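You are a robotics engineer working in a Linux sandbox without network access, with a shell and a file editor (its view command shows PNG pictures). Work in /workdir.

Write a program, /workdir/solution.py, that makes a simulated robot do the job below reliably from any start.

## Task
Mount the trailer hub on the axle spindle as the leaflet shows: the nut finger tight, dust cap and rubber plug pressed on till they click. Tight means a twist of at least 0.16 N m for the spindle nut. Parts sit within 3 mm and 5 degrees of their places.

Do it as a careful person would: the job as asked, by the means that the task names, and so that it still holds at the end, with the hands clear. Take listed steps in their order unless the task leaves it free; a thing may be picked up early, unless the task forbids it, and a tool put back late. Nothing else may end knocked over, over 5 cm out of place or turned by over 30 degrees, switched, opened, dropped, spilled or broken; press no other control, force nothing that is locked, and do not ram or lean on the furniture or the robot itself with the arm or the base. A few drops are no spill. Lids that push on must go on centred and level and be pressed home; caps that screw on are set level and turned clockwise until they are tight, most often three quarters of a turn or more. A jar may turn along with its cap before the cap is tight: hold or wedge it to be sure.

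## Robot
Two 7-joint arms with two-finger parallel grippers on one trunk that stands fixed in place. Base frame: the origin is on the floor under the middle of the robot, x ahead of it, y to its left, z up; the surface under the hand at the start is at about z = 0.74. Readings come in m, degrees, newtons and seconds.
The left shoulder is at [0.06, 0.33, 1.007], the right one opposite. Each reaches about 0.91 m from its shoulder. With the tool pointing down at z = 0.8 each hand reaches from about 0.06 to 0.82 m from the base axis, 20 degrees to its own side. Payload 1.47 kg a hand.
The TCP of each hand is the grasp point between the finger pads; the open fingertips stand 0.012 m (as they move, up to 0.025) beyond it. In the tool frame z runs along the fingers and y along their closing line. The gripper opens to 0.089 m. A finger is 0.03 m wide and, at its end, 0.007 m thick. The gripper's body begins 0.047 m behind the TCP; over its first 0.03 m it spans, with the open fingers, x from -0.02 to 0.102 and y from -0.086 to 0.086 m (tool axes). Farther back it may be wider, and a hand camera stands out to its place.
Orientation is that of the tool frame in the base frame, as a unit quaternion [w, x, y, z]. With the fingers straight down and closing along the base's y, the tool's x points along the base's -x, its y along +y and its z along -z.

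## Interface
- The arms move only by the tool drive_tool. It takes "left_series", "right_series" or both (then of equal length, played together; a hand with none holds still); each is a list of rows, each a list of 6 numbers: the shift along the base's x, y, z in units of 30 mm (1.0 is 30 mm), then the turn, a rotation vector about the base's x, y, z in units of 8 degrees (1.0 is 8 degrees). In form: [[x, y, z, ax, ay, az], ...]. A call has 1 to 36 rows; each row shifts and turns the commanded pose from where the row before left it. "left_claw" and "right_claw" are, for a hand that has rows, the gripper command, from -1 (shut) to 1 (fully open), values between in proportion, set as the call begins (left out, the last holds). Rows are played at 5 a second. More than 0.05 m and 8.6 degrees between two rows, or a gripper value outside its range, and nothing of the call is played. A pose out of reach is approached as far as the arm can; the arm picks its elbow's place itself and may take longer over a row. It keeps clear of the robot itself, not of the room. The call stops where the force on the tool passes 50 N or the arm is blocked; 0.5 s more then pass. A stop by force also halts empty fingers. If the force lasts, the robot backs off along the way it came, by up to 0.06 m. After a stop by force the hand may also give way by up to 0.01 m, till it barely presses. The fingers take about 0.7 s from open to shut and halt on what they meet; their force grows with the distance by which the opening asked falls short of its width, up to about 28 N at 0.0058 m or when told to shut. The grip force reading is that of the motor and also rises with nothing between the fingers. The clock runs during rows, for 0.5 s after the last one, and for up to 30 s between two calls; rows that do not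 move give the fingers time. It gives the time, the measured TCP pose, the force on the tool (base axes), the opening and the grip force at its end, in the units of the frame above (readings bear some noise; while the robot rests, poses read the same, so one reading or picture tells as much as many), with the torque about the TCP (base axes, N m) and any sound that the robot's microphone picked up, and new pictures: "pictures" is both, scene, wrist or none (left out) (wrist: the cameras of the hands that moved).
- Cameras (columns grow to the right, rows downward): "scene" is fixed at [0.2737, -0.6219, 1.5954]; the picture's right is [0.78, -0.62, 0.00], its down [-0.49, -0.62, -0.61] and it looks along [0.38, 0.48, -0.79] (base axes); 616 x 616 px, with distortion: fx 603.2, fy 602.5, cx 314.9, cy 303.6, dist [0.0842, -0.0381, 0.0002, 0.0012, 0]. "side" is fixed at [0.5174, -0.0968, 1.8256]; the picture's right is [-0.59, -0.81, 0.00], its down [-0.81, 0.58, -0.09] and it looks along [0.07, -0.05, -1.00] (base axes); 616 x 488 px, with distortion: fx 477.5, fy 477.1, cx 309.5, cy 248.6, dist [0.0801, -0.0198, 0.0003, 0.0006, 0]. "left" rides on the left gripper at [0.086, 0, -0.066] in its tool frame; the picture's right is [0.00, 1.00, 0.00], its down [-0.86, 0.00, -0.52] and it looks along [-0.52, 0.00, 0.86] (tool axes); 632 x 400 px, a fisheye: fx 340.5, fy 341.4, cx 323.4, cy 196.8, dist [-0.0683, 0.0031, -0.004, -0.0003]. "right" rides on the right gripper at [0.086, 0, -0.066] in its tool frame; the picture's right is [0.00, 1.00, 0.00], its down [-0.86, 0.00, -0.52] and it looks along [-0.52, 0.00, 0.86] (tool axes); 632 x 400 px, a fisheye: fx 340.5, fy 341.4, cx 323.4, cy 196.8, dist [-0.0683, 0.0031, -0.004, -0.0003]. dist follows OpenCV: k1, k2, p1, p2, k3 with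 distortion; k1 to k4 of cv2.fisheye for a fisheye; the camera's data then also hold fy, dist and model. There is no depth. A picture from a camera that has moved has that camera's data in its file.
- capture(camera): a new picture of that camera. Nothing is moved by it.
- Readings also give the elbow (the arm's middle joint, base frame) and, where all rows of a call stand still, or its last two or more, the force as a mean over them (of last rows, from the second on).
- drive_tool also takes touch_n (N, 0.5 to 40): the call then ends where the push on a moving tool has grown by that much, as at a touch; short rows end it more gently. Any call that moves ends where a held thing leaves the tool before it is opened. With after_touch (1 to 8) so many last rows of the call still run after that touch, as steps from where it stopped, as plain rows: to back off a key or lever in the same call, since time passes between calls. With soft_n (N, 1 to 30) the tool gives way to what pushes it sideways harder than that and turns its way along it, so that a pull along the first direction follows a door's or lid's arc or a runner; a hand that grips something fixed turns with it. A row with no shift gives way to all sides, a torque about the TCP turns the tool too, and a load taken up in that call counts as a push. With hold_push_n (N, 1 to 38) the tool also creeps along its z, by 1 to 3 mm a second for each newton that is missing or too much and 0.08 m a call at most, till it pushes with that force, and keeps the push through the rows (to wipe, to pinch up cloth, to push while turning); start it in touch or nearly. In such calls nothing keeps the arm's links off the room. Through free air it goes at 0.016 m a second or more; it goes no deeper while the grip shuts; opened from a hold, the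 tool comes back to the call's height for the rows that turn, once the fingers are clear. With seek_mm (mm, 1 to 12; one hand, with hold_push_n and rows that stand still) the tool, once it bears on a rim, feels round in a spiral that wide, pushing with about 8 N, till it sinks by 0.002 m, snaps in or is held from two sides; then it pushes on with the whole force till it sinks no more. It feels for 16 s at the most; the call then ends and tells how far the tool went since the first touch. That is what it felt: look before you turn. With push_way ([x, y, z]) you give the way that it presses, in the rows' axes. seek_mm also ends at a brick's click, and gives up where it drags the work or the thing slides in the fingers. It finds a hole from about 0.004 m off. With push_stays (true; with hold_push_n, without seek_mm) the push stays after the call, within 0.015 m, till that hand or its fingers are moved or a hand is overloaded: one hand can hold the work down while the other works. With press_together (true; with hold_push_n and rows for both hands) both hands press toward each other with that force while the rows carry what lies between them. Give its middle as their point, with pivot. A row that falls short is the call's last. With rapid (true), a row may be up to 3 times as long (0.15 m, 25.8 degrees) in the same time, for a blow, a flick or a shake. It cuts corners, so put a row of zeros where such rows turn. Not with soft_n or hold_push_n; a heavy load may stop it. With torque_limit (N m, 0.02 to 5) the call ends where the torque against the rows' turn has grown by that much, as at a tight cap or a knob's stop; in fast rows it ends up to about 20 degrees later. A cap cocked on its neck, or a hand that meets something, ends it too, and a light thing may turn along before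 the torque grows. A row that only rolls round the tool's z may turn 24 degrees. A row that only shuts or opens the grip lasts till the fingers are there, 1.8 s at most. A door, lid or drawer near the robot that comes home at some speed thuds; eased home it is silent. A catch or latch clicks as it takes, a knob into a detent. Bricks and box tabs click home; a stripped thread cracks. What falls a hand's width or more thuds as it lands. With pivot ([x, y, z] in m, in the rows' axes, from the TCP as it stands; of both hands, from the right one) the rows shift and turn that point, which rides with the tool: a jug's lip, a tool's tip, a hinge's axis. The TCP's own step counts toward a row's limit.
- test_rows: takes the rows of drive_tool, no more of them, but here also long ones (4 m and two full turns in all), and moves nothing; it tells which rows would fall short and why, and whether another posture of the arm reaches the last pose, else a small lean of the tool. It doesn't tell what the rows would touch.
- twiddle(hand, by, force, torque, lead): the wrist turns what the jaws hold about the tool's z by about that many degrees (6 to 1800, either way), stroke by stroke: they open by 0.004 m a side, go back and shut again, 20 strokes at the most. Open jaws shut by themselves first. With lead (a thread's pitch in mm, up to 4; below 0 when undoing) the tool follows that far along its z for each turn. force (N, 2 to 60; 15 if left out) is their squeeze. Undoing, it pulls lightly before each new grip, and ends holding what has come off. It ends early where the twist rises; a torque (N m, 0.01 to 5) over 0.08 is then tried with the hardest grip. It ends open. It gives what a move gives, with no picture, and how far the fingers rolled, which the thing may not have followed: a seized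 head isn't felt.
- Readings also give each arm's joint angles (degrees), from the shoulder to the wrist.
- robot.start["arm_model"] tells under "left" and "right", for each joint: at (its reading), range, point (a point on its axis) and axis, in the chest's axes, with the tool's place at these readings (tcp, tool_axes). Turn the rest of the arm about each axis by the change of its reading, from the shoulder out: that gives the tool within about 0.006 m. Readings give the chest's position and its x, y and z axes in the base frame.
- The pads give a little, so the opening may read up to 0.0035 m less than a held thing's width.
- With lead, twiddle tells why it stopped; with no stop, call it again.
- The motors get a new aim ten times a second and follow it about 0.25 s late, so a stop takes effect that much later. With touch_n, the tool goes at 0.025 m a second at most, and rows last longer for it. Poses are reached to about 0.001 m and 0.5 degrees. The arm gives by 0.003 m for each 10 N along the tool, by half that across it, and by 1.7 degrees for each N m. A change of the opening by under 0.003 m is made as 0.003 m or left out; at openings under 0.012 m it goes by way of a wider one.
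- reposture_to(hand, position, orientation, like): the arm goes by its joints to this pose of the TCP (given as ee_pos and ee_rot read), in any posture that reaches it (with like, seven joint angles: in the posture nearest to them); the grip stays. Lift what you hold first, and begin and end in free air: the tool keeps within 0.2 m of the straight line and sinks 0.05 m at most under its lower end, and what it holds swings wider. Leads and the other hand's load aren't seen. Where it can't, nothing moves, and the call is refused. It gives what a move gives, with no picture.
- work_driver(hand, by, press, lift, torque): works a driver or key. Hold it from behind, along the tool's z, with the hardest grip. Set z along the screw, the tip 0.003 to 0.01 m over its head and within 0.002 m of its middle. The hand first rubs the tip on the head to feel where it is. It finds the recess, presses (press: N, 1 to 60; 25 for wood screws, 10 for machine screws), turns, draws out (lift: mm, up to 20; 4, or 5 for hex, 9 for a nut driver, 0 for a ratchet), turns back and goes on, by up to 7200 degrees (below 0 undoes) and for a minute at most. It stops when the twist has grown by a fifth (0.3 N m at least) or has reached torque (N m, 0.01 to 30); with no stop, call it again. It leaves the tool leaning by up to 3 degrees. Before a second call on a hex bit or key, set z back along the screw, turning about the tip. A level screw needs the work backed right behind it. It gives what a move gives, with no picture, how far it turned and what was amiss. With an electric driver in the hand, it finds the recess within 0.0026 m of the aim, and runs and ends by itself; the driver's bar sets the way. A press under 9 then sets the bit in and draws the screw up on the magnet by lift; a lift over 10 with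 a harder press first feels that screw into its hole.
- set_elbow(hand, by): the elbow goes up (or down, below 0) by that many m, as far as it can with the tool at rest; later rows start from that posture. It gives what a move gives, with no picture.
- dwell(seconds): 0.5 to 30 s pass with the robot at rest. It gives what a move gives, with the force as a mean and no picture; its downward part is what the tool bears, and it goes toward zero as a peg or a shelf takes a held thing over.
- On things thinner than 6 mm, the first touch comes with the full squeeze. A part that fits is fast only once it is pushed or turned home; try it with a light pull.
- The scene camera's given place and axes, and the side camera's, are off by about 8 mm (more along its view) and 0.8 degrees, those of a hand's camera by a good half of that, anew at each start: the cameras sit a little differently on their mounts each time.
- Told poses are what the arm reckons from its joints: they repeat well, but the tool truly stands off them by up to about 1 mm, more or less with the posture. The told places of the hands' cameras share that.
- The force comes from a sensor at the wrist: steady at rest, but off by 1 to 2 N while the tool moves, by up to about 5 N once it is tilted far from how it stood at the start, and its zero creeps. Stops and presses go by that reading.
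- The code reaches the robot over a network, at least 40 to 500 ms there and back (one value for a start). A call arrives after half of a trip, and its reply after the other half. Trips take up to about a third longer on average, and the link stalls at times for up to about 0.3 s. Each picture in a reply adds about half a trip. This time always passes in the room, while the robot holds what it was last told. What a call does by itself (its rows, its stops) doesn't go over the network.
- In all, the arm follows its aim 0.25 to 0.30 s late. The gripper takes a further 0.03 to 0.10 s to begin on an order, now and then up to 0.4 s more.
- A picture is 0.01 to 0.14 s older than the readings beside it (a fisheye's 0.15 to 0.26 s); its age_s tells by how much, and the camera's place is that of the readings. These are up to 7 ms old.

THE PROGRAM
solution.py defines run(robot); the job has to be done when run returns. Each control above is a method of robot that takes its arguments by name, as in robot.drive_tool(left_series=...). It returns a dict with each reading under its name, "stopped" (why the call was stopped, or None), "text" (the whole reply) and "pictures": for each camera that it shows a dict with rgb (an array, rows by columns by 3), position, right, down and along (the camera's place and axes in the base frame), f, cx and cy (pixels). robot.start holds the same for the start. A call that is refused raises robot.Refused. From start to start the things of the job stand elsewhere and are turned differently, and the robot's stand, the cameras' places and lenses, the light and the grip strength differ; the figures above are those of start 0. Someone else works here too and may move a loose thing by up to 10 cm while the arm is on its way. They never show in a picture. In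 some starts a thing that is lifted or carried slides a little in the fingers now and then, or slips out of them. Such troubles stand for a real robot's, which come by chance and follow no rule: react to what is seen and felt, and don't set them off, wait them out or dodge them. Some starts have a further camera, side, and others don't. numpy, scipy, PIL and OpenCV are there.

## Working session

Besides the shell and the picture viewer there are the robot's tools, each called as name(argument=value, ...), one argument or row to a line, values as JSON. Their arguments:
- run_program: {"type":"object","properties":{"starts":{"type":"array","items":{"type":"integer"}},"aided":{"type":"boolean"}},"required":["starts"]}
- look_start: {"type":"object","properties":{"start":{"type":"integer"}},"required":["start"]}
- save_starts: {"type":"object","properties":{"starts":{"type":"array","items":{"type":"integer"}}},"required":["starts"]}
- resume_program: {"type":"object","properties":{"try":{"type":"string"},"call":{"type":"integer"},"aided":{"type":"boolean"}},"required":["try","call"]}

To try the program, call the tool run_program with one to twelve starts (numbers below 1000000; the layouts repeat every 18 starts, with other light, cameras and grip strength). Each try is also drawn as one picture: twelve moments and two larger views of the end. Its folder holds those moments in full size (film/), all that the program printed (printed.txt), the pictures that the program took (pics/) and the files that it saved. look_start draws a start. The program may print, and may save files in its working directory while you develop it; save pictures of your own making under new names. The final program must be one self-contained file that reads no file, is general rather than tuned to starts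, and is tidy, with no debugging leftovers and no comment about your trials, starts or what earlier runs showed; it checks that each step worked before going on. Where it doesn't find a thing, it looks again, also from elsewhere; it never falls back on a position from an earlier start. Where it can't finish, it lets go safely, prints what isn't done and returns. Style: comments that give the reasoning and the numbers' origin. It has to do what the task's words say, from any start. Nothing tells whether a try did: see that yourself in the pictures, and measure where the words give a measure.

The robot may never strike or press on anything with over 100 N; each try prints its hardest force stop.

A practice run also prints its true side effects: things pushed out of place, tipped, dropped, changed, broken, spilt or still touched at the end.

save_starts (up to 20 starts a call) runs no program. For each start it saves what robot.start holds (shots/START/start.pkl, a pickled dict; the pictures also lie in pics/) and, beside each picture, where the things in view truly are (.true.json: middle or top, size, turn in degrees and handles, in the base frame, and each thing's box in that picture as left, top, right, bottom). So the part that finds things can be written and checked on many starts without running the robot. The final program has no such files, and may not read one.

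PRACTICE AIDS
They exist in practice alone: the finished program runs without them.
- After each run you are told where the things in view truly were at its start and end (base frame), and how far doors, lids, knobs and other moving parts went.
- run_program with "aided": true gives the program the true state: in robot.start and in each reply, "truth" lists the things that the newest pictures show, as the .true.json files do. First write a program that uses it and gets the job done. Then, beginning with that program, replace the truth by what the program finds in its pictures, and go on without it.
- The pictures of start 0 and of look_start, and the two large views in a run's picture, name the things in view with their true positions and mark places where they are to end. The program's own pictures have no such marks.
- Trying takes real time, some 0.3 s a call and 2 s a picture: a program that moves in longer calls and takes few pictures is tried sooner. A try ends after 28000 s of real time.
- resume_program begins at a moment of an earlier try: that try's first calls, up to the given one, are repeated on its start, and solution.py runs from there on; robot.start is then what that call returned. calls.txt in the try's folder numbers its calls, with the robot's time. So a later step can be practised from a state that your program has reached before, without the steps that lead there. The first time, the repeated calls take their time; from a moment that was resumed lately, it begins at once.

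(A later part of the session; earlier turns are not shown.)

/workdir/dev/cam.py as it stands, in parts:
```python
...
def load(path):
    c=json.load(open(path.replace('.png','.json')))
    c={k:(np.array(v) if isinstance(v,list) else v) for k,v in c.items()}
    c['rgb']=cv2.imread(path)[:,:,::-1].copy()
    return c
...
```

run_program(
  starts=[300,301,302,303,304,305,306,307,308,309,310,311],
)

```text
start 300: the program ran to its end; ended at 934 s after 385 calls; force stops 0; side effects: none; picture: runs/055_start300/film.png
truly, at the start (base frame, m): grease seal middle [0.578, -0.236, 0.744], turned 68.0 degrees; large bearing middle [0.615, -0.061, 0.748], turned -70.0 degrees; trailer hub middle [0.804, 0.06, 0.778], turned 94.0 degrees; small bearing middle [0.583, -0.496, 0.747], turned -121.0 degrees; thrust washer middle [0.619, -0.381, 0.762], turned -83.0 degrees; nut retainer middle [0.492, -0.31, 0.745], turned -93.0 degrees; spindle nut middle [0.533, 0.065, 0.747], turned -129.0 degrees; dust cap middle [0.733, -0.47, 0.76], turned 120.0 degrees; grease plug middle [0.666, 0.257, 0.746], turned -35.0 degrees; washer rest middle [0.619, -0.381, 0.75], turned -83.0 degrees
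truly, at the end (base frame, m): grease seal middle [0.71, -0.18, 0.789], turned 58.0 degrees; large bearing middle [0.71, -0.18, 0.802], turned -49.0 degrees; trailer hub middle [0.71, -0.18, 0.824], turned 3.0 degrees; small bearing middle [0.71, -0.18, 0.855], turned -94.0 degrees; thrust washer middle [0.71, -0.181, 0.864], turned -68.0 degrees; nut retainer middle [0.71, -0.18, 0.878], turned -84.0 degrees; spindle nut middle [0.71, -0.18, 0.874], turned -152.0 degrees; dust cap middle [0.71, -0.18, 0.877], turned 140.0 degrees; grease plug middle [0.71, -0.18, 0.901], turned -74.0 degrees; washer rest middle [0.619, -0.381, 0.75], turned -83.0 degrees
All parts are mounted.

start 301: the program ran to its end; ended at 802 s after 365 calls; force stops 0; side effects: none; picture: runs/055_start301/film.png
truly, at the start (base frame, m): grease seal middle [0.345, 0.077, 0.744], turned -35.0 degrees; large bearing middle [0.602, 0.161, 0.748], turned -25.0 degrees; trailer hub middle [0.443, 0.222, 0.778], turned 101.0 degrees; small bearing middle [0.366, -0.405, 0.747], turned -5.0 degrees; thrust washer middle [0.626, -0.165, 0.762], turned -95.0 degrees; nut retainer middle [0.404, -0.219, 0.745], turned 5.0 degrees; spindle nut middle [0.318, 0.164, 0.747], turned -63.0 degrees; dust cap middle [0.356, -0.048, 0.76], turned -67.0 degrees; grease plug middle [0.45, 0.362, 0.746], turned -14.0 degrees; washer rest middle [0.626, -0.165, 0.75], turned -95.0 degrees
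truly, at the end (base frame, m): grease seal middle [0.51, 0.02, 0.789], turned -21.0 degrees; large bearing middle [0.51, 0.02, 0.802], turned -37.0 degrees; trailer hub middle [0.51, 0.019, 0.824], turned 93.0 degrees; small bearing middle [0.51, 0.02, 0.855], turned 48.0 degrees; thrust washer middle [0.509, 0.02, 0.864], turned -66.0 degrees; nut retainer middle [0.51, 0.02, 0.878], turned 25.0 degrees; spindle nut middle [0.51, 0.02, 0.874], turned -68.0 degrees; dust cap middle [0.51, 0.019, 0.877], turned -47.0 degrees; grease plug middle [0.51, 0.019, 0.901], turned -44.0 degrees
All parts are mounted.

start 302: the program ran to its end; ended at 988 s after 362 calls; force stops 0; side effects: none; picture: runs/055_start302/film.png
truly, at the start (base frame, m): grease seal middle [0.519, -0.37, 0.744], turned 12.0 degrees; large bearing middle [0.475, 0.187, 0.748], turned -80.0 degrees; trailer hub middle [0.66, 0.102, 0.778], turned 28.0 degrees; small bearing middle [0.519, -0.272, 0.747], turned 59.0 degrees; thrust washer middle [0.519, -0.164, 0.762], turned -80.0 degrees; nut retainer middle [0.615, -0.262, 0.745], turned -153.0 degrees; spindle nut middle [0.48, 0.064, 0.747], turned 114.0 degrees; dust cap middle [0.407, -0.155, 0.76], turned -84.0 degrees; grease plug middle [0.612, 0.27, 0.746], turned -129.0 degrees; washer rest middle [0.519, -0.164, 0.75], turned -80.0 degrees
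truly, at the end (base frame, m): grease seal middle [0.61, -0.031, 0.789], turned 50.0 degrees; large bearing middle [0.61, -0.03, 0.802], turned -105.0 degrees; trailer hub middle [0.61, -0.031, 0.824], turned 87.0 degrees; small bearing middle [0.61, -0.03, 0.855], turned 76.0 degrees; thrust washer middle [0.61, -0.03, 0.864], turned -72.0 degrees; nut retainer middle [0.61, -0.029, 0.878], turned -133.0 degrees; spindle nut middle [0.61, -0.03, 0.874], turned 126.0 degrees; dust cap middle [0.61, -0.031, 0.877], turned -84.0 degrees; grease plug middle [0.61, -0.031, 0.901], turned -149.0 degrees; washer rest middle [0.519, -0.164, 0.75], turned -80.0 degrees
All parts are mounted.

start 303: the program ran to its end; ended at 1221 s after 497 calls; force stops 0; side effects: none; picture: runs/055_start303/film.png
truly, at the start (base frame, m): grease seal middle [0.527, -0.394, 0.744], turned -146.0 degrees; large bearing middle [0.374, 0.433, 0.748], turned 52.0 degrees; trailer hub middle [0.528, 0.479, 0.778], turned -111.0 degrees; small bearing middle [0.374, -0.086, 0.747], turned 128.0 degrees; thrust washer middle [0.57, -0.148, 0.762], turned -89.0 degrees; nut retainer middle [0.428, -0.377, 0.745], turned -120.0 degrees; spindle nut middle [0.4, 0.12, 0.747], turned 168.0 degrees; dust cap middle [0.309, -0.185, 0.76], turned 113.0 degrees; grease plug middle [0.301, 0.143, 0.746], turned -112.0 degrees; washer rest middle [0.57, -0.148, 0.75], turned -89.0 degrees
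truly, at the end (base frame, m): grease seal middle [0.51, 0.02, 0.789], turned -81.0 degrees; large bearing middle [0.51, 0.02, 0.802], turned -4.0 degrees; trailer hub middle [0.509, 0.02, 0.824], turned 178.0 degrees; small bearing middle [0.51, 0.02, 0.855], turned 147.0 degrees; thrust washer middle [0.51, 0.02, 0.864], turned -66.0 degrees; nut retainer middle [0.51, 0.02, 0.878], turned -66.0 degrees; spindle nut middle [0.51, 0.02, 0.874], turned -167.0 degrees; dust cap middle [0.509, 0.02, 0.877], turned 123.0 degrees; grease plug middle [0.509, 0.02, 0.901], turned 132.0 degrees
All parts are mounted.

start 304: the program ran to its end; ended at 1017 s after 444 calls; force stops 0; side effects: none; picture: runs/055_start304/film.png
truly, at the start (base frame, m): grease seal middle [0.531, -0.372, 0.744], turned -59.0 degrees; large bearing middle [0.505, 0.132, 0.748], turned -38.0 degrees; trailer hub middle [0.433, -0.121, 0.778], turned 14.0 degrees; small bearing middle [0.461, -0.61, 0.747], turned -49.0 degrees; thrust washer middle [0.714, -0.391, 0.762], turned -77.0 degrees; nut retainer middle [0.651, -0.524, 0.745], turned -99.0 degrees; spindle nut middle [0.596, -0.017, 0.747], turned -158.0 degrees; dust cap middle [0.448, -0.477, 0.76], turned 165.0 degrees; grease plug middle [0.676, -0.048, 0.746], turned 105.0 degrees
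truly, at the end (base frame, m): grease seal middle [0.61, -0.18, 0.789], turned -37.0 degrees; large bearing middle [0.61, -0.18, 0.802], turned -67.0 degrees; trailer hub middle [0.61, -0.18, 0.824], turned -3.0 degrees; small bearing middle [0.61, -0.18, 0.855], turned -25.0 degrees; thrust washer middle [0.61, -0.18, 0.864], turned -55.0 degrees; nut retainer middle [0.61, -0.179, 0.878], turned -58.0 degrees; spindle nut middle [0.61, -0.18, 0.874], turned 174.0 degrees; dust cap middle [0.61, -0.18, 0.877], turned -154.0 degrees; grease plug middle [0.61, -0.18, 0.901], turned 81.0 degrees
All parts are mounted.

start 305: the program ran to its end; ended at 779 s after 341 calls; force stops 0; side effects: none; picture: runs/055_start305/film.png
truly, at the start (base frame, m): grease seal middle [0.474, -0.237, 0.744], turned 61.0 degrees; large bearing middle [0.588, 0.096, 0.748], turned -29.0 degrees; trailer hub middle [0.504, -0.055, 0.778], turned 24.0 degrees; small bearing middle [0.443, -0.507, 0.747], turned -94.0 degrees; thrust washer middle [0.609, -0.322, 0.762], turned -82.0 degrees; nut retainer middle [0.57, -0.455, 0.745], turned 131.0 degrees; spindle nut middle [0.48, 0.084, 0.747], turned -105.0 degrees; dust cap middle [0.513, -0.657, 0.76], turned -83.0 degrees; grease plug middle [0.645, -0.061, 0.746], turned -164.0 degrees
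truly, at the end (base frame, m): grease seal middle [0.61, -0.18, 0.789], turned 35.0 degrees; large bearing middle [0.61, -0.18, 0.802], turned -56.0 degrees; trailer hub middle [0.609, -0.179, 0.824], turned -3.0 degrees; small bearing middle [0.61, -0.18, 0.855], turned -58.0 degrees; thrust washer middle [0.61, -0.18, 0.864], turned -88.0 degrees; nut retainer middle [0.61, -0.18, 0.878], turned 161.0 degrees; spindle nut middle [0.61, -0.18, 0.874], turned -125.0 degrees; dust cap middle [0.609, -0.179, 0.877], turned -23.0 degrees; grease plug middle [0.609, -0.179, 0.901], turned 106.0 degrees; washer rest middle [0.609, -0.322, 0.75], turned -82.0 degrees
All parts are mounted.

start 306: the program ran to its end; ended at 893 s after 364 calls; force stops 0; side effects: none; picture: runs/055_start306/film.png
truly, at the start (base frame, m): grease seal middle [0.552, -0.434, 0.744], turned -68.0 degrees; large bearing middle [0.412, -0.046, 0.748], turned -76.0 degrees; trailer hub middle [0.699, 0.032, 0.778], turned -153.0 degrees; small bearing middle [0.724, -0.15, 0.747], turned -45.0 degrees; thrust washer middle [0.66, -0.295, 0.762], turned -99.0 degrees; nut retainer middle [0.427, -0.189, 0.745], turned 73.0 degrees; spindle nut middle [0.689, 0.215, 0.747], turned -44.0 degrees; dust cap middle [0.509, -0.186, 0.76], turned 91.0 degrees; grease plug middle [0.538, 0.057, 0.746], turned -69.0 degrees
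truly, at the end (base frame, m): grease seal middle [0.61, -0.08, 0.789], turned -38.0 degrees; large bearing middle [0.61, -0.08, 0.802], turned -96.0 degrees; trailer hub middle [0.61, -0.081, 0.824], turned -179.0 degrees; small bearing middle [0.61, -0.08, 0.855], turned -34.0 degrees; thrust washer middle [0.61, -0.08, 0.864], turned -82.0 degrees; nut retainer middle [0.611, -0.08, 0.878], turned 73.0 degrees; spindle nut middle [0.61, -0.08, 0.874], turned -67.0 degrees; dust cap middle [0.61, -0.081, 0.877], turned 101.0 degrees; grease plug middle [0.61, -0.081, 0.901], turned -85.0 degrees
All parts are mounted.

start 307: the program ran to its end; ended at 864 s after 364 calls; force stops 0; side effects: none; picture: runs/055_start307/film.png
truly, at the start (base frame, m): grease seal middle [0.676, -0.284, 0.744], turned -28.0 degrees; large bearing middle [0.437, 0.216, 0.748], turned 11.0 degrees; trailer hub middle [0.628, 0.269, 0.778], turned -168.0 degrees; small bearing middle [0.701, -0.175, 0.747], turned 97.0 degrees; thrust washer middle [0.602, -0.128, 0.762], turned -63.0 degrees; nut retainer middle [0.551, -0.388, 0.745], turned -125.0 degrees; spindle nut middle [0.574, 0.15, 0.747], turned 78.0 degrees; dust cap middle [0.437, -0.245, 0.76], turned 127.0 degrees; grease plug middle [0.436, 0.056, 0.746], turned -142.0 degrees
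truly, at the end (base frame, m): grease seal middle [0.61, 0.02, 0.789], turned 6.0 degrees; large bearing middle [0.61, 0.02, 0.802], turned -1.0 degrees; trailer hub middle [0.61, 0.02, 0.824], turned -177.0 degrees; small bearing middle [0.61, 0.02, 0.855], turned 119.0 degrees; thrust washer middle [0.61, 0.02, 0.864], turned -58.0 degrees; nut retainer middle [0.611, 0.02, 0.878], turned -80.0 degrees; spindle nut middle [0.61, 0.02, 0.874], turned -60.0 degrees; dust cap middle [0.61, 0.02, 0.877], turned 147.0 degrees; grease plug middle [0.61, 0.02, 0.901], turned -131.0 degrees
All parts are mounted.

start 308: the program ran to its end; ended at 934 s after 410 calls; force stops 0; side effects: none; picture: runs/055_start308/film.png
truly, at the start (base frame, m): grease seal middle [0.604, -0.412, 0.744], turned 107.0 degrees; large bearing middle [0.639, 0.433, 0.748], turned 4.0 degrees; trailer hub middle [0.459, -0.053, 0.778], turned -76.0 degrees; small bearing middle [0.691, -0.396, 0.747], turned 58.0 degrees; thrust washer middle [0.604, -0.177, 0.762], turned -109.0 degrees; nut retainer middle [0.399, -0.37, 0.745], turned 148.0 degrees; spindle nut middle [0.68, 0.316, 0.747], turned 36.0 degrees; dust cap middle [0.72, -0.2, 0.76], turned -173.0 degrees; grease plug middle [0.694, 0.126, 0.746], turned -21.0 degrees
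truly, at the end (base frame, m): grease seal middle [0.61, -0.03, 0.789], turned 132.0 degrees; large bearing middle [0.61, -0.03, 0.802], turned -39.0 degrees; trailer hub middle [0.61, -0.03, 0.824], turned -92.0 degrees; small bearing middle [0.61, -0.03, 0.855], turned 101.0 degrees; thrust washer middle [0.61, -0.029, 0.864], turned -52.0 degrees; nut retainer middle [0.611, -0.03, 0.877], turned -171.0 degrees; spindle nut middle [0.61, -0.03, 0.873], turned -151.0 degrees; dust cap middle [0.61, -0.03, 0.877], turned -173.0 degrees; grease plug middle [0.61, -0.03, 0.901], turned -31.0 degrees
All parts are mounted.

start 309: the program ran to its end; ended at 954 s after 413 calls; force stops 0; side effects: none; picture: runs/055_start309/film.png
truly, at the start (base frame, m): grease seal middle [0.456, -0.304, 0.744], turned 75.0 degrees; large bearing middle [0.732, 0.247, 0.748], turned 119.0 degrees; trailer hub middle [0.526, 0.159, 0.778], turned 96.0 degrees; small bearing middle [0.539, -0.085, 0.747], turned 103.0 degrees; thrust washer middle [0.526, -0.204, 0.762], turned -68.0 degrees; nut retainer middle [0.708, -0.165, 0.745], turned 6.0 degrees; spindle nut middle [0.678, 0.166, 0.747], turned -101.0 degrees; dust cap middle [0.589, -0.337, 0.76], turned 125.0 degrees; grease plug middle [0.554, 0.314, 0.746], turned 105.0 degrees; washer rest middle [0.526, -0.204, 0.75], turned -68.0 degrees
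truly, at the end (base frame, m): grease seal middle [0.609, 0.02, 0.789], turned 18.0 degrees; large bearing middle [0.61, 0.02, 0.802], turned 103.0 degrees; trailer hub middle [0.609, 0.02, 0.824], turned 93.0 degrees; small bearing middle [0.61, 0.02, 0.855], turned 165.0 degrees; thrust washer middle [0.61, 0.02, 0.864], turned -49.0 degrees; nut retainer middle [0.61, 0.02, 0.878], turned 16.0 degrees; spindle nut middle [0.61, 0.02, 0.874], turned -113.0 degrees; dust cap middle [0.609, 0.02, 0.877], turned 154.0 degrees; grease plug middle [0.609, 0.02, 0.901], turned 75.0 degrees; washer rest middle [0.527, -0.203, 0.75], turned -67.0 degrees
All parts are mounted.

start 310: the program ran to its end; ended at 889 s after 368 calls; force stops 0; side effects: none; picture: runs/055_start310/film.png
truly, at the start (base frame, m): grease seal middle [0.625, -0.317, 0.744], turned -78.0 degrees; large bearing middle [0.487, -0.084, 0.748], turned -178.0 degrees; trailer hub middle [0.685, 0.177, 0.778], turned 169.0 degrees; small bearing middle [0.712, -0.228, 0.747], turned -153.0 degrees; thrust washer middle [0.539, -0.2, 0.762], turned -109.0 degrees; nut retainer middle [0.401, -0.05, 0.745], turned -56.0 degrees; spindle nut middle [0.5, 0.295, 0.747], turned -80.0 degrees; dust cap middle [0.418, -0.224, 0.76], turned -74.0 degrees; grease plug middle [0.508, 0.236, 0.746], turned 13.0 degrees; washer rest middle [0.539, -0.2, 0.75], turned -109.0 degrees
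truly, at the end (base frame, m): grease seal middle [0.61, -0.03, 0.789], turned -36.0 degrees; large bearing middle [0.61, -0.03, 0.802], turned -176.0 degrees; trailer hub middle [0.61, -0.03, 0.824], turned -178.0 degrees; small bearing middle [0.61, -0.03, 0.855], turned -136.0 degrees; thrust washer middle [0.609, -0.03, 0.864], turned -77.0 degrees; nut retainer middle [0.61, -0.03, 0.877], turned -67.0 degrees; spindle nut middle [0.61, -0.03, 0.873], turned 150.0 degrees; dust cap middle [0.61, -0.03, 0.877], turned -64.0 degrees; grease plug middle [0.61, -0.03, 0.901], turned -6.0 degrees; washer rest middle [0.539, -0.2, 0.75], turned -109.0 degrees
All parts are mounted.

start 311: the program ran to its end; ended at 871 s after 359 calls; force stops 0; side effects: none; picture: runs/055_start311/film.png
truly, at the start (base frame, m): grease seal middle [0.445, -0.435, 0.744], turned -138.0 degrees; large bearing middle [0.444, 0.071, 0.748], turned 151.0 degrees; trailer hub middle [0.604, 0.121, 0.778], turned -128.0 degrees; small bearing middle [0.635, -0.234, 0.747], turned -20.0 degrees; thrust washer middle [0.586, -0.355, 0.762], turned -104.0 degrees; nut retainer middle [0.465, -0.539, 0.745], turned 152.0 degrees; spindle nut middle [0.438, 0.31, 0.747], turned 27.0 degrees; dust cap middle [0.439, -0.254, 0.76], turned 34.0 degrees; grease plug middle [0.608, -0.013, 0.746], turned 58.0 degrees; washer rest middle [0.586, -0.355, 0.75], turned -104.0 degrees
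truly, at the end (base frame, m): grease seal middle [0.51, -0.13, 0.789], turned -71.0 degrees; large bearing middle [0.51, -0.13, 0.802], turned 123.0 degrees; trailer hub middle [0.509, -0.129, 0.824], turned 178.0 degrees; small bearing middle [0.51, -0.13, 0.855], turned -10.0 degrees; thrust washer middle [0.51, -0.129, 0.864], turned -85.0 degrees; spindle nut middle [0.51, -0.13, 0.874], turned -14.0 degrees; dust cap middle [0.509, -0.129, 0.877], turned 44.0 degrees; grease plug middle [0.509, -0.129, 0.901], turned 49.0 degrees; washer rest middle [0.586, -0.355, 0.75], turned -104.0 degrees
All parts are mounted.
```

```bash
cd /workdir; cmp solution.py dev/final_v9.py && echo same-as-v9; cmp solution.py runs/055_start311/solution.py && echo same-as-run; ls runs/055_start311; head -5 runs/055_start311/calls.txt | cut -c1-250; grep -n twiddle runs/055_start311/calls.txt | cut -c1-300; for d in runs/055*; do echo "$d snap=$(grep -c snap $d/calls.txt) torque=$(grep -c 'rose to the torque' $d/calls.txt) left=$(grep -c 'left the tool' $d/calls.txt) thud=$(grep -c thud $d/calls.txt)"; done
```

```text
same-as-v9
same-as-run
calls.txt
film
film.png
pics
printed.txt
solution.py
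1 6.5 s drive_tool
2 13.1 s drive_tool
3 14.6 s reposture_to
4 20.6 s drive_tool
5 20.9 s capture
230:230 534.7 s twiddle
232:232 587.2 s twiddle
234:234 638.9 s twiddle
runs/055_start300 snap=0 torque=0 left=0 thud=0
runs/055_start301 snap=0 torque=0 left=0 thud=0
runs/055_start302 snap=0 torque=0 left=0 thud=0
runs/055_start303 snap=0 torque=0 left=0 thud=0
runs/055_start304 snap=0 torque=0 left=0 thud=0
runs/055_start305 snap=0 torque=0 left=0 thud=0
runs/055_start306 snap=0 torque=0 left=0 thud=0
runs/055_start307 snap=0 torque=0 left=0 thud=0
runs/055_start308 snap=0 torque=0 left=0 thud=0
runs/055_start309 snap=0 torque=0 left=0 thud=0
runs/055_start310 snap=0 torque=0 left=0 thud=0
runs/055_start311 snap=0 torque=0 left=0 thud=0
```

View /workdir/runs/055_start311/film.png

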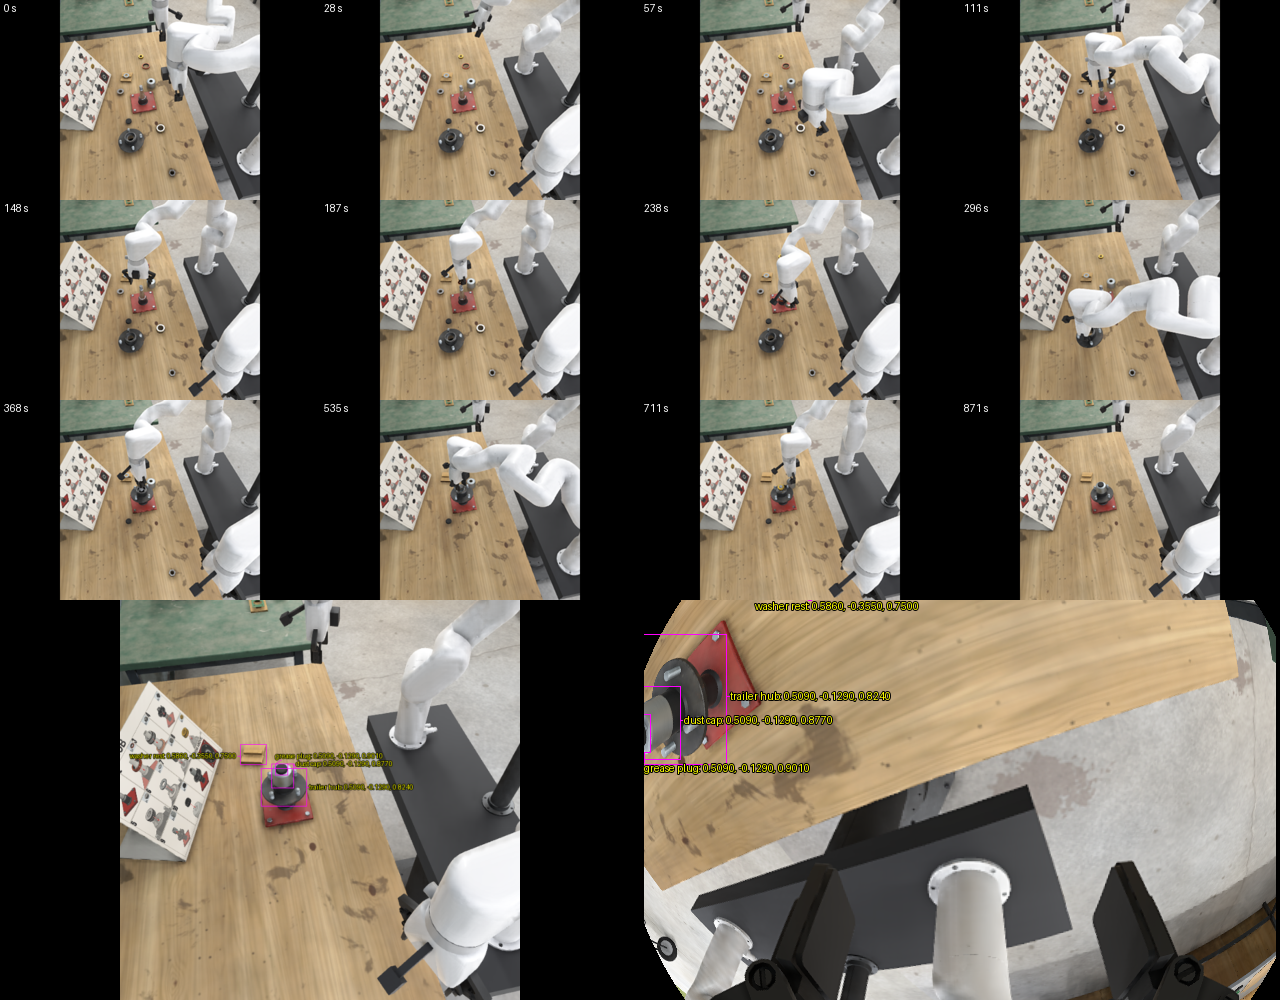

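```bash
cd /workdir; cat > /tmp/seq.py <<'EOF'
import glob,json,sys,numpy as np
# for each try: the calls at which a sweep of the table began (first survey station, either hand)
for d in sorted(glob.glob('/workdir/runs/055_*')):
    fs=sorted((f for f in glob.glob(d+'/pics/*.json') if '/000_' not in f and 'true' not in f),key=lambda f:int(f.split('/')[-1].split('_')[0]))
    P=[(int(f.split('/')[-1].split('_')[0]),f.split('_')[-1][:-5],np.array(json.load(open(f))['position'])*1000) for f in fs]
    first={h:next(p for n,c,p in P if c==h) for h in('left','right')}
    sw=[(n,c) for n,c,p in P if np.linalg.norm(p-first[c])<4][2:]
    tw=[l.split()[0] for l in open(d+'/calls.txt') if 'twiddle' in l]
    print(d[-3:],'pics',len(P),'later sweeps',sw,'twiddles',tw)
EOF
python3 /tmp/seq.py; ls runs/055_start311/pics | grep png | sort -n | tail -24 | tr '\n' ' '; cat dev/mont.py | head -20
```

```text
300 pics 72 later sweeps [] twiddles ['232', '234', '236', '238']
301 pics 72 later sweeps [] twiddles ['232', '234', '236', '238']
302 pics 72 later sweeps [] twiddles ['230', '232', '234']
303 pics 125 later sweeps [] twiddles ['328', '330', '332']
304 pics 108 later sweeps [] twiddles ['278', '280', '282']
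305 pics 68 later sweeps [] twiddles ['210', '212', '214']
306 pics 72 later sweeps [] twiddles ['231', '233', '235']
307 pics 72 later sweeps [] twiddles ['231', '233', '235']
308 pics 88 later sweeps [] twiddles ['275', '277', '279', '281']
309 pics 88 later sweeps [] twiddles ['278', '280', '282']
310 pics 73 later sweeps [] twiddles ['233', '235', '237', '239']
311 pics 72 later sweeps [] twiddles ['230', '232', '234']
246_left.png 248_left.png 261_left.png 279_left.png 281_left.png 284_right.png 286_right.png 298_right.png 308_right.png 310_right.png 312_right.png 315_right.png 326_right.png 335_right.png 338_right.png 354_right.png 356_right.png 360_right.png 362_right.png 373_right.png 382_right.png 384_right.png 402_right.png 404_right.png import sys,cv2,numpy as np
# usage: mont.py out cols scale rot files...
out,cols,sc,rot=sys.argv[1],int(sys.argv[2]),float(sys.argv[3]),int(sys.argv[4])
ims=[]
for f in sys.argv[5:]:
    im=cv2.imread(f)
    if rot: im=im[::-1,::-1]
    im=cv2.resize(im,None,fx=sc,fy=sc,interpolation=cv2.INTER_CUBIC if sc>1 else cv2.INTER_AREA)
    cv2.putText(im,f.split('/')[-1][:-4],(5,15),0,0.5,(0,255,255),1)
    ims.append(im)
H=max(i.shape[0] for i in ims);W=max(i.shape[1] for i in ims)
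ims=[cv2.copyMakeBorder(i,0,H-i.shape[0],0,W-i.shape[1],0) for i in ims]
while len(ims)%cols: ims.append(ims[0]*0)
cv2.imwrite(out,np.vstack([np.hstack(ims[i:i+cols]) for i in range(0,len(ims),cols)]))
```

```bash
cd /workdir; cat > /tmp/seq.py <<'EOF'
import glob,json,sys,numpy as np
for d in sorted(glob.glob('/workdir/runs/055_*')):
    fs=sorted((f for f in glob.glob(d+'/pics/*.json') if '/000_' not in f and 'true' not in f),key=lambda f:int(f.split('/')[-1].split('_')[0]))
    P=[(int(f.split('/')[-1].split('_')[0]),f.split('_')[-1][:-5],np.array(json.load(open(f))['position'])*1000) for f in fs]
    if len(P)<80 and d[-3:]!='300': continue
    print(d[-3:],' '.join('%d%s(%d,%d,%d)'%(n,c[0],*p) for n,c,p in P[20:] ) if d[-3:] in sys.argv else '')
EOF
python3 /tmp/seq.py 303 304 308 309 | cut -c1-2600
R=runs/055_start311/pics; python3 dev/mont.py v/r311.png 2 1 0 $R/310_right.png $R/312_right.png $R/402_right.png $R/404_right.png
```

```text
300 
303 79r(427,31,984) 82r(522,105,986) 84r(598,9,984) 87r(501,-65,984) 90r(613,-407,994) 93r(613,-406,856) 97r(381,-75,1049) 99r(550,-96,1030) 101r(441,-412,1060) 104r(700,-421,1061) 106r(700,-52,1060) 108r(461,-65,1061) 110r(677,-229,991) 113r(509,-363,1030) 115r(677,-343,995) 118r(676,-344,856) 143r(459,88,995) 145r(565,-46,995) 149l(456,463,994) 151l(456,463,863) 164l(380,76,1051) 167l(548,95,1030) 169l(439,412,1061) 171l(699,421,1061) 173l(700,53,1061) 175l(459,64,1061) 178l(676,229,991) 180l(509,363,1030) 184r(725,-226,994) 186r(843,-304,994) 188r(730,-388,994) 191r(299,-306,994) 193r(371,-183,995) 195r(231,-159,995) 200r(382,-75,1049) 202r(549,-95,1031) 204r(441,-412,1060) 207r(700,-420,1061) 209r(701,-53,1061) 211r(462,-63,1061) 213r(677,-230,992) 215r(510,-363,1031) 219l(483,611,995) 221l(623,585,995) 223l(551,463,993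) 226l(434,94,995) 228l(571,127,995) 230l(493,245,994) 234r(543,222,995) 236r(542,224,863) 247r(578,77,994) 257r(457,88,994) 259r(564,-48,995) 263l(614,465,1038) 265l(613,466,925) 280l(529,-64,1037) 290l(461,-50,995) 292l(559,91,995) 294l(430,-151,998) 296l(429,-152,863) 308l(585,-23,998) 318l(559,90,995) 320l(461,-52,995) 325r(654,-116,994) 327r(652,-117,872) 338r(578,77,994) 349r(458,90,995) 351r(565,-46,994) 353r(483,149,999) 355r(483,151,864) 367r(578,75,999) 385r(458,89,995) 387r(564,-47,995) 389r(515,-389,996) 391r(515,-392,858) 402r(578,76,996) 413r(458,89,994) 415r(565,-47,996) 417r(385,-142,1011) 419r(386,-140,886) 430r(579,76,1009) 440r(459,89,994) 442r(565,-47,995) 459r(459,88,995) 461r(565,-48,995) 464r(346,219,1005) 466r(346,219,860) 480r(383,-76,1050) 482r(550,-96,1031) 484r(441,-412,1060) 486r(701,-420,1061) 488r(700,-54,1061) 490r(461,-64,1060) 492r(677,-229,991) 494r(510,-362,1030) 497l(329,39,1004) 499l(470,38,1004) 502l(423,170,1004) 506r(323,126,1005) 508r(322,129,862) 519r(578,76,1006) 528r(458,88,1002) 531r(564,-47,1002) 548r(566,-47,1004) 550r(459,88,1004)
304 72r(614,-390,995) 74r(615,-388,856) 100r(587,-98,995) 103r(632,-265,995) 105r(558,197,995) 107r(559,195,863) 120r(689,-152,994) 130r(587,-99,995) 133r(631,-266,994) 135r(509,-86,1038) 137r(511,-86,924) 152r(693,-164,1038) 163r(630,-265,995) 165r(585,-98,995) 167r(526,-668,999) 170r(527,-667,862) 184l(381,76,1050) 186l(547,95,1031) 188l(440,413,1060) 190l(699,421,1061) 193l(700,54,1061) 195l(459,64,1062) 197l(675,231,990) 199l(509,364,1030) 203r(726,-261,995) 205r(841,-345,996) 207r(723,-425,995) 210r(675,-431,995) 212r(794,-353,995) 214r(681,-269,995) 217r(381,-78,1051) 219r(548,-95,1029) 221r(438,-413,1062) 223r(698,-422,1060) 225r(699,-54,1061) 227r(459,-65,1061) 229r(676,-231,991) 232r(508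,-364,1030) 234r(404,-668,995) 236r(547,-667,996) 238r(497,-535,995) 241r(548,-660,998) 243r(548,-660,863) 254r(690,-151,999) 265r(586,-98,995) 267r(631,-265,995) 269r(798,-405,995) 272r(798,-404,872) 283r(691,-153,996) 294r(585,-98,995) 296r(630,-264,995) 298r(649,50,998) 300r(648,48,864) 313r(690,-153,999) 330r(587,-98,995) 332r(632,-265,995) 334r(730,-554,996) 336r(730,-555,860) 349r(380,-77,1050) 351r(548,-97,1031) 353r(438,-413,1060) 355r(699,-421,1061) 357r(699,-55,1061) 359r(459,-65,1060) 361r(675,-230,991) 363r(508,-365,1030) 365r(598,-540,995) 367r(730,-488,995) 369r(635,-382,995) 372r(728,-486,997) 374r(728,-486,859) 385r(691,-152,997) 395r(587,-99,995) 397r(632,-265,995) 400r(528,-508,1010) 402r(529,-507,887) 413r(689,-152,1009) 422r(586,-99,995) 424r(631,-265,995) 442r(631,-265,994) 444r(586,-98,995) 447r(741,5,1006) 449r(741,5,862) 461r(690,-152,1008) 470r(585,-98,1004) 472r(631,-266,1003) 490r(632,-265,1004) 493r(586,-99,1004)
308 79r(587,-112,985) 82r(694,-54,985) 84r(636,52,985) 87r(528,-5,984) 91r(689,-426,995) 93r(691,-426,856) 119r(571,46,995) 121r(653,-105,995) 125l(723,447,993) 127l(723,448,863) 140l(683,-74,994) 150l(657,41,994) 152l(562,-102,994) 156r(539,-16,1038) 158r(541,-17,924) 173r(696,-10,1039) 183r(653,-105,994) 185r(570,46,995) 188r(778,-410,998) 190r(779,-410,862) 202r(688,14,997) 213r(571,46,994) 215r(654,-104,994) 217r(681,-216,995) 219r(682,-218,873) 231r(687,13,994) 242r(570,47,994) 244r(653,-105,994) 248l(765,324,999) 250l(764,324,864) 264l(382,76,1050) 266l(548,95,1030) 268l(440,413,1061) 270l(699,421,1061) 272l(699,53,1061) 274l(460,64,1061) 276l(676,230,991) 278l(508,363,1030) 282r(711,-324,994) 284r(813,-229,995) 286r(689,-162,993) 290l(608,128,993) 292l(738,183,996) 294l(642,286,996) 296l(734,187,1000) 298l(735,189,863) 311l(684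,-75,999) 330l(562,-103,995) 332l(656,41,995) 336r(487,-384,995) 338r(485,-383,859) 349r(686,14,995) 360r(570,47,995) 362r(653,-105,995) 364r(795,-155,1010) 366r(797,-155,886) 377r(686,14,1010) 387r(571,46,995) 389r(653,-105,995) 407r(652,-106,995) 410r(570,46,995) 414l(775,95,1006) 416l(775,95,861) 427l(683,-74,1006) 436l(656,41,1004) 439l(562,-103,1004) 457l(561,-102,1004) 459l(655,41,1005)
309 81r(527,40,984) 84r(630,103,985) 86r(696,1,984) 89r(592,-63,985) 92r(544,-302,993) 95r(544,-302,855) 111r(382,-74,1049) 113r(549,-94,1030) 116r(440,-412,1061) 118r(699,-419,1061) 120r(701,-53,1060) 122r(460,-63,1061) 125r(677,-228,991) 127r(509,-363,1030) 131l(469,166,995) 133l(599,221,994) 136l(502,323,995) 140r(382,-389,994) 142r(493,-301,994) 144r(373,-228,994) 147r(492,-310,994) 149r(491,-309,856) 172r(657,-52,995) 174r(564,95,995) 179l(819,232,993) 181l(817,232,862) 193l(684,-22,993) 203l(566,-55,995) 205l(652,95,995) 207l(613,147,1038) 210l(611,147,923) 224l(694,0,1038) 234l(653,93,994) 236l(567,-57,994) 238l(540,-170,998) 240l(538,-171,862) 252l(684,-24,998) 263l(567,-55,995) 265l(651,95,995) 268r(611,-180,993) 271r(611,-181,872) 282r(686,65,994) 293r(658,-51,993) 295r(565,94,995) 298l(762,149,998) 301l(763,149,863) 313l(684,-25,999) 330l(566,-56,995) 332l(652,94,995) 335r(791,-134,995) 337r(791,-133,857) 349r(685,64,994) 359r(658,-51,994) 361r(566,94,994) 363r(676,-335,1010) 365r(677,-335,886) 377r(686,63,1009) 386r(658,-51,994) 388r(564,94,994) 407r(658,-50,994) 409r(565,94,994) 413l(641,312,1005) 415l(641,314,861) 427l(684,-24,1006) 436l(567,-55,1003) 438l(652,94,1003) 459l(568,-55,1003) 461l(653,95,1003)
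```

View /workdir/v/r311.png

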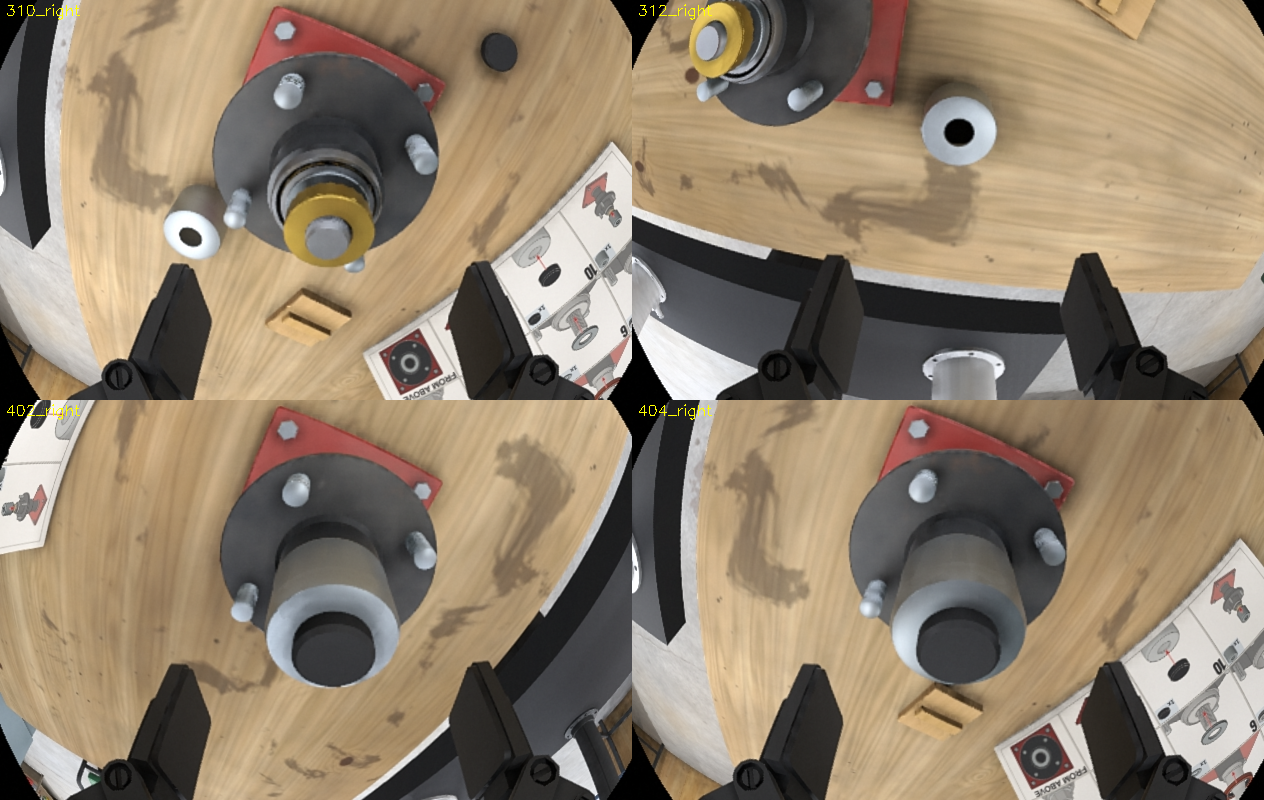

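run_program(
  starts=[312,313,314,315,316,317],
)

```text
start 312: the program ran to its end; ended at 986 s after 400 calls; force stops 0; side effects: none; picture: runs/056_start312/film.png
truly, at the start (base frame, m): grease seal middle [0.573, -0.379, 0.744], turned -168.0 degrees; large bearing middle [0.462, 0.308, 0.748], turned -103.0 degrees; trailer hub middle [0.452, 0.003, 0.778], turned -109.0 degrees; small bearing middle [0.677, -0.34, 0.747], turned 50.0 degrees; thrust washer middle [0.691, -0.168, 0.762], turned -86.0 degrees; nut retainer middle [0.579, -0.264, 0.745], turned -109.0 degrees; spindle nut middle [0.417, 0.133, 0.747], turned 89.0 degrees; dust cap middle [0.497, -0.469, 0.76], turned -39.0 degrees; grease plug middle [0.577, 0.237, 0.746], turned -179.0 degrees
truly, at the end (base frame, m): grease seal middle [0.61, -0.03, 0.789], turned -132.0 degrees; large bearing middle [0.61, -0.03, 0.802], turned -136.0 degrees; trailer hub middle [0.609, -0.029, 0.824], turned -87.0 degrees; small bearing middle [0.61, -0.03, 0.855], turned 76.0 degrees; thrust washer middle [0.61, -0.031, 0.864], turned -73.0 degrees; nut retainer middle [0.611, -0.03, 0.878], turned -89.0 degrees; spindle nut middle [0.61, -0.03, 0.874], turned 56.0 degrees; dust cap middle [0.609, -0.029, 0.877], turned 1.0 degrees; grease plug middle [0.609, -0.029, 0.901], turned 161.0 degrees
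All parts are mounted.

start 313: the program ran to its end; ended at 900 s after 374 calls; force stops 0; side effects: none; picture: runs/056_start313/film.png
truly, at the start (base frame, m): grease seal middle [0.533, -0.299, 0.744], turned -104.0 degrees; large bearing middle [0.544, 0.108, 0.748], turned -17.0 degrees; trailer hub middle [0.692, 0.03, 0.778], turned -128.0 degrees; small bearing middle [0.523, -0.041, 0.747], turned -74.0 degrees; thrust washer middle [0.651, -0.253, 0.762], turned -91.0 degrees; nut retainer middle [0.605, -0.424, 0.745], turned 13.0 degrees; spindle nut middle [0.637, 0.281, 0.747], turned -125.0 degrees; dust cap middle [0.756, -0.252, 0.76], turned -154.0 degrees; grease plug middle [0.654, 0.156, 0.746], turned -7.0 degrees
truly, at the end (base frame, m): grease seal middle [0.66, -0.08, 0.789], turned -89.0 degrees; large bearing middle [0.66, -0.08, 0.802], turned -34.0 degrees; trailer hub middle [0.659, -0.079, 0.824], turned -179.0 degrees; small bearing middle [0.66, -0.08, 0.855], turned -88.0 degrees; thrust washer middle [0.66, -0.08, 0.864], turned -92.0 degrees; nut retainer middle [0.661, -0.08, 0.878], turned 43.0 degrees; spindle nut middle [0.66, -0.08, 0.874], turned 173.0 degrees; dust cap middle [0.659, -0.079, 0.877], turned -145.0 degrees; grease plug middle [0.659, -0.079, 0.901], turned -17.0 degrees
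All parts are mounted.

start 314: the program ran to its end; ended at 922 s after 399 calls; force stops 0; side effects: none; picture: runs/056_start314/film.png
truly, at the start (base frame, m): grease seal middle [0.507, -0.142, 0.744], turned -142.0 degrees; large bearing middle [0.749, 0.367, 0.748], turned -140.0 degrees; trailer hub middle [0.683, 0.193, 0.778], turned 12.0 degrees; small bearing middle [0.632, -0.133, 0.747], turned 47.0 degrees; thrust washer middle [0.583, -0.257, 0.762], turned -55.0 degrees; nut retainer middle [0.589, -0.434, 0.745], turned -97.0 degrees; spindle nut middle [0.55, 0.221, 0.747], turned 84.0 degrees; dust cap middle [0.463, -0.301, 0.76], turned -30.0 degrees; grease plug middle [0.569, 0.093, 0.746], turned 23.0 degrees
truly, at the end (base frame, m): grease seal middle [0.66, -0.03, 0.789], turned -117.0 degrees; large bearing middle [0.66, -0.03, 0.802], turned 114.0 degrees; trailer hub middle [0.66, -0.03, 0.824], turned 2.0 degrees; small bearing middle [0.66, -0.03, 0.855], turned -118.0 degrees; thrust washer middle [0.66, -0.03, 0.864], turned -41.0 degrees; nut retainer middle [0.66, -0.03, 0.878], turned -57.0 degrees; spindle nut middle [0.66, -0.03, 0.874], turned 4.0 degrees; dust cap middle [0.66, -0.03, 0.877], turned -1.0 degrees; grease plug middle [0.66, -0.03, 0.901], turned 14.0 degrees; washer rest middle [0.583, -0.257, 0.75], turned -55.0 degrees
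All parts are mounted.

start 315: the program ran to its end; ended at 934 s after 362 calls; force stops 0; side effects: none; picture: runs/056_start315/film.png
truly, at the start (base frame, m): grease seal middle [0.308, -0.331, 0.744], turned 42.0 degrees; large bearing middle [0.38, 0.283, 0.748], turned 167.0 degrees; trailer hub middle [0.581, 0.334, 0.778], turned -34.0 degrees; small bearing middle [0.475, 0.054, 0.747], turned 48.0 degrees; thrust washer middle [0.414, -0.298, 0.762], turned -104.0 degrees; nut retainer middle [0.449, -0.2, 0.745], turned -54.0 degrees; spindle nut middle [0.616, 0.009, 0.747], turned 101.0 degrees; dust cap middle [0.314, -0.074, 0.76], turned 142.0 degrees; grease plug middle [0.33, 0.02, 0.746], turned 90.0 degrees; washer rest middle [0.414, -0.298, 0.75], turned -104.0 degrees
truly, at the end (base frame, m): grease seal middle [0.51, -0.08, 0.789], turned 80.0 degrees; large bearing middle [0.51, -0.08, 0.802], turned 135.0 degrees; trailer hub middle [0.509, -0.081, 0.824], turned -93.0 degrees; small bearing middle [0.51, -0.08, 0.855], turned 34.0 degrees; thrust washer middle [0.51, -0.08, 0.864], turned -77.0 degrees; nut retainer middle [0.51, -0.081, 0.878], turned -4.0 degrees; spindle nut middle [0.51, -0.08, 0.874], turned 122.0 degrees; dust cap middle [0.509, -0.081, 0.877], turned 162.0 degrees; grease plug middle [0.509, -0.081, 0.901], turned 73.0 degrees; washer rest middle [0.414, -0.298, 0.75], turned -104.0 degrees
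All parts are mounted.

start 316: the program ran to its end; ended at 903 s after 415 calls; force stops 0; side effects: none; picture: runs/056_start316/film.png
truly, at the start (base frame, m): grease seal middle [0.792, -0.439, 0.744], turned 32.0 degrees; large bearing middle [0.507, 0.197, 0.748], turned -173.0 degrees; trailer hub middle [0.509, -0.138, 0.778], turned 96.0 degrees; small bearing middle [0.461, -0.314, 0.747], turned -83.0 degrees; thrust washer middle [0.663, -0.201, 0.762], turned -81.0 degrees; nut retainer middle [0.618, -0.292, 0.745], turned 37.0 degrees; spindle nut middle [0.513, 0.304, 0.747], turned -158.0 degrees; dust cap middle [0.509, -0.466, 0.76], turned -6.0 degrees; grease plug middle [0.491, 0.404, 0.746], turned -86.0 degrees
truly, at the end (base frame, m): grease seal middle [0.66, -0.03, 0.789], turned 78.0 degrees; large bearing middle [0.66, -0.03, 0.802], turned 168.0 degrees; trailer hub middle [0.659, -0.03, 0.824], turned 87.0 degrees; small bearing middle [0.66, -0.03, 0.855], turned -52.0 degrees; thrust washer middle [0.66, -0.03, 0.864], turned -62.0 degrees; nut retainer middle [0.66, -0.03, 0.878], turned 46.0 degrees; spindle nut middle [0.66, -0.03, 0.874], turned -177.0 degrees; dust cap middle [0.659, -0.03, 0.877], turned 44.0 degrees; grease plug middle [0.659, -0.03, 0.901], turned -127.0 degrees
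All parts are mounted.

start 317: the program ran to its end; ended at 899 s after 384 calls; force stops 0; side effects: none; picture: runs/056_start317/film.png
truly, at the start (base frame, m): grease seal middle [0.693, -0.182, 0.744], turned -16.0 degrees; large bearing middle [0.566, 0.352, 0.748], turned -165.0 degrees; trailer hub middle [0.477, 0.201, 0.778], turned 90.0 degrees; small bearing middle [0.614, -0.349, 0.747], turned 132.0 degrees; thrust washer middle [0.537, -0.157, 0.762], turned -85.0 degrees; nut retainer middle [0.615, -0.091, 0.745], turned -84.0 degrees; spindle nut middle [0.521, -0.072, 0.747], turned 166.0 degrees; dust cap middle [0.408, -0.184, 0.76], turned 117.0 degrees; grease plug middle [0.497, 0.085, 0.746], turned -134.0 degrees
truly, at the end (base frame, m): grease seal middle [0.61, 0.02, 0.789], turned 15.0 degrees; large bearing middle [0.61, 0.02, 0.802], turned 166.0 degrees; trailer hub middle [0.609, 0.02, 0.824], turned 93.0 degrees; small bearing middle [0.61, 0.02, 0.855], turned 166.0 degrees; thrust washer middle [0.61, 0.02, 0.864], turned -75.0 degrees; nut retainer middle [0.61, 0.02, 0.878], turned 45.0 degrees; spindle nut middle [0.61, 0.02, 0.874], turned -114.0 degrees; dust cap middle [0.609, 0.02, 0.877], turned 147.0 degrees; grease plug middle [0.609, 0.02, 0.901], turned 107.0 degrees
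All parts are mounted.
```

```bash
cd /workdir; R=runs/055_start; python3 dev/mont.py v/slips.png 4 0.55 0 ${R}303/pics/151_left.png ${R}303/pics/234_right.png ${R}303/pics/466_right.png ${R}303/pics/506_right.png ${R}304/pics/170_right.png ${R}304/pics/241_right.png ${R}304/pics/336_right.png ${R}304/pics/372_right.png ${R}308/pics/250_left.png ${R}308/pics/296_left.png ${R}309/pics/95_right.png ${R}309/pics/147_right.png 2>&1 | tail -1 || true; ls ${R}309/pics | grep -E '^0?95_'
```

```text
095_right.json
095_right.png
```

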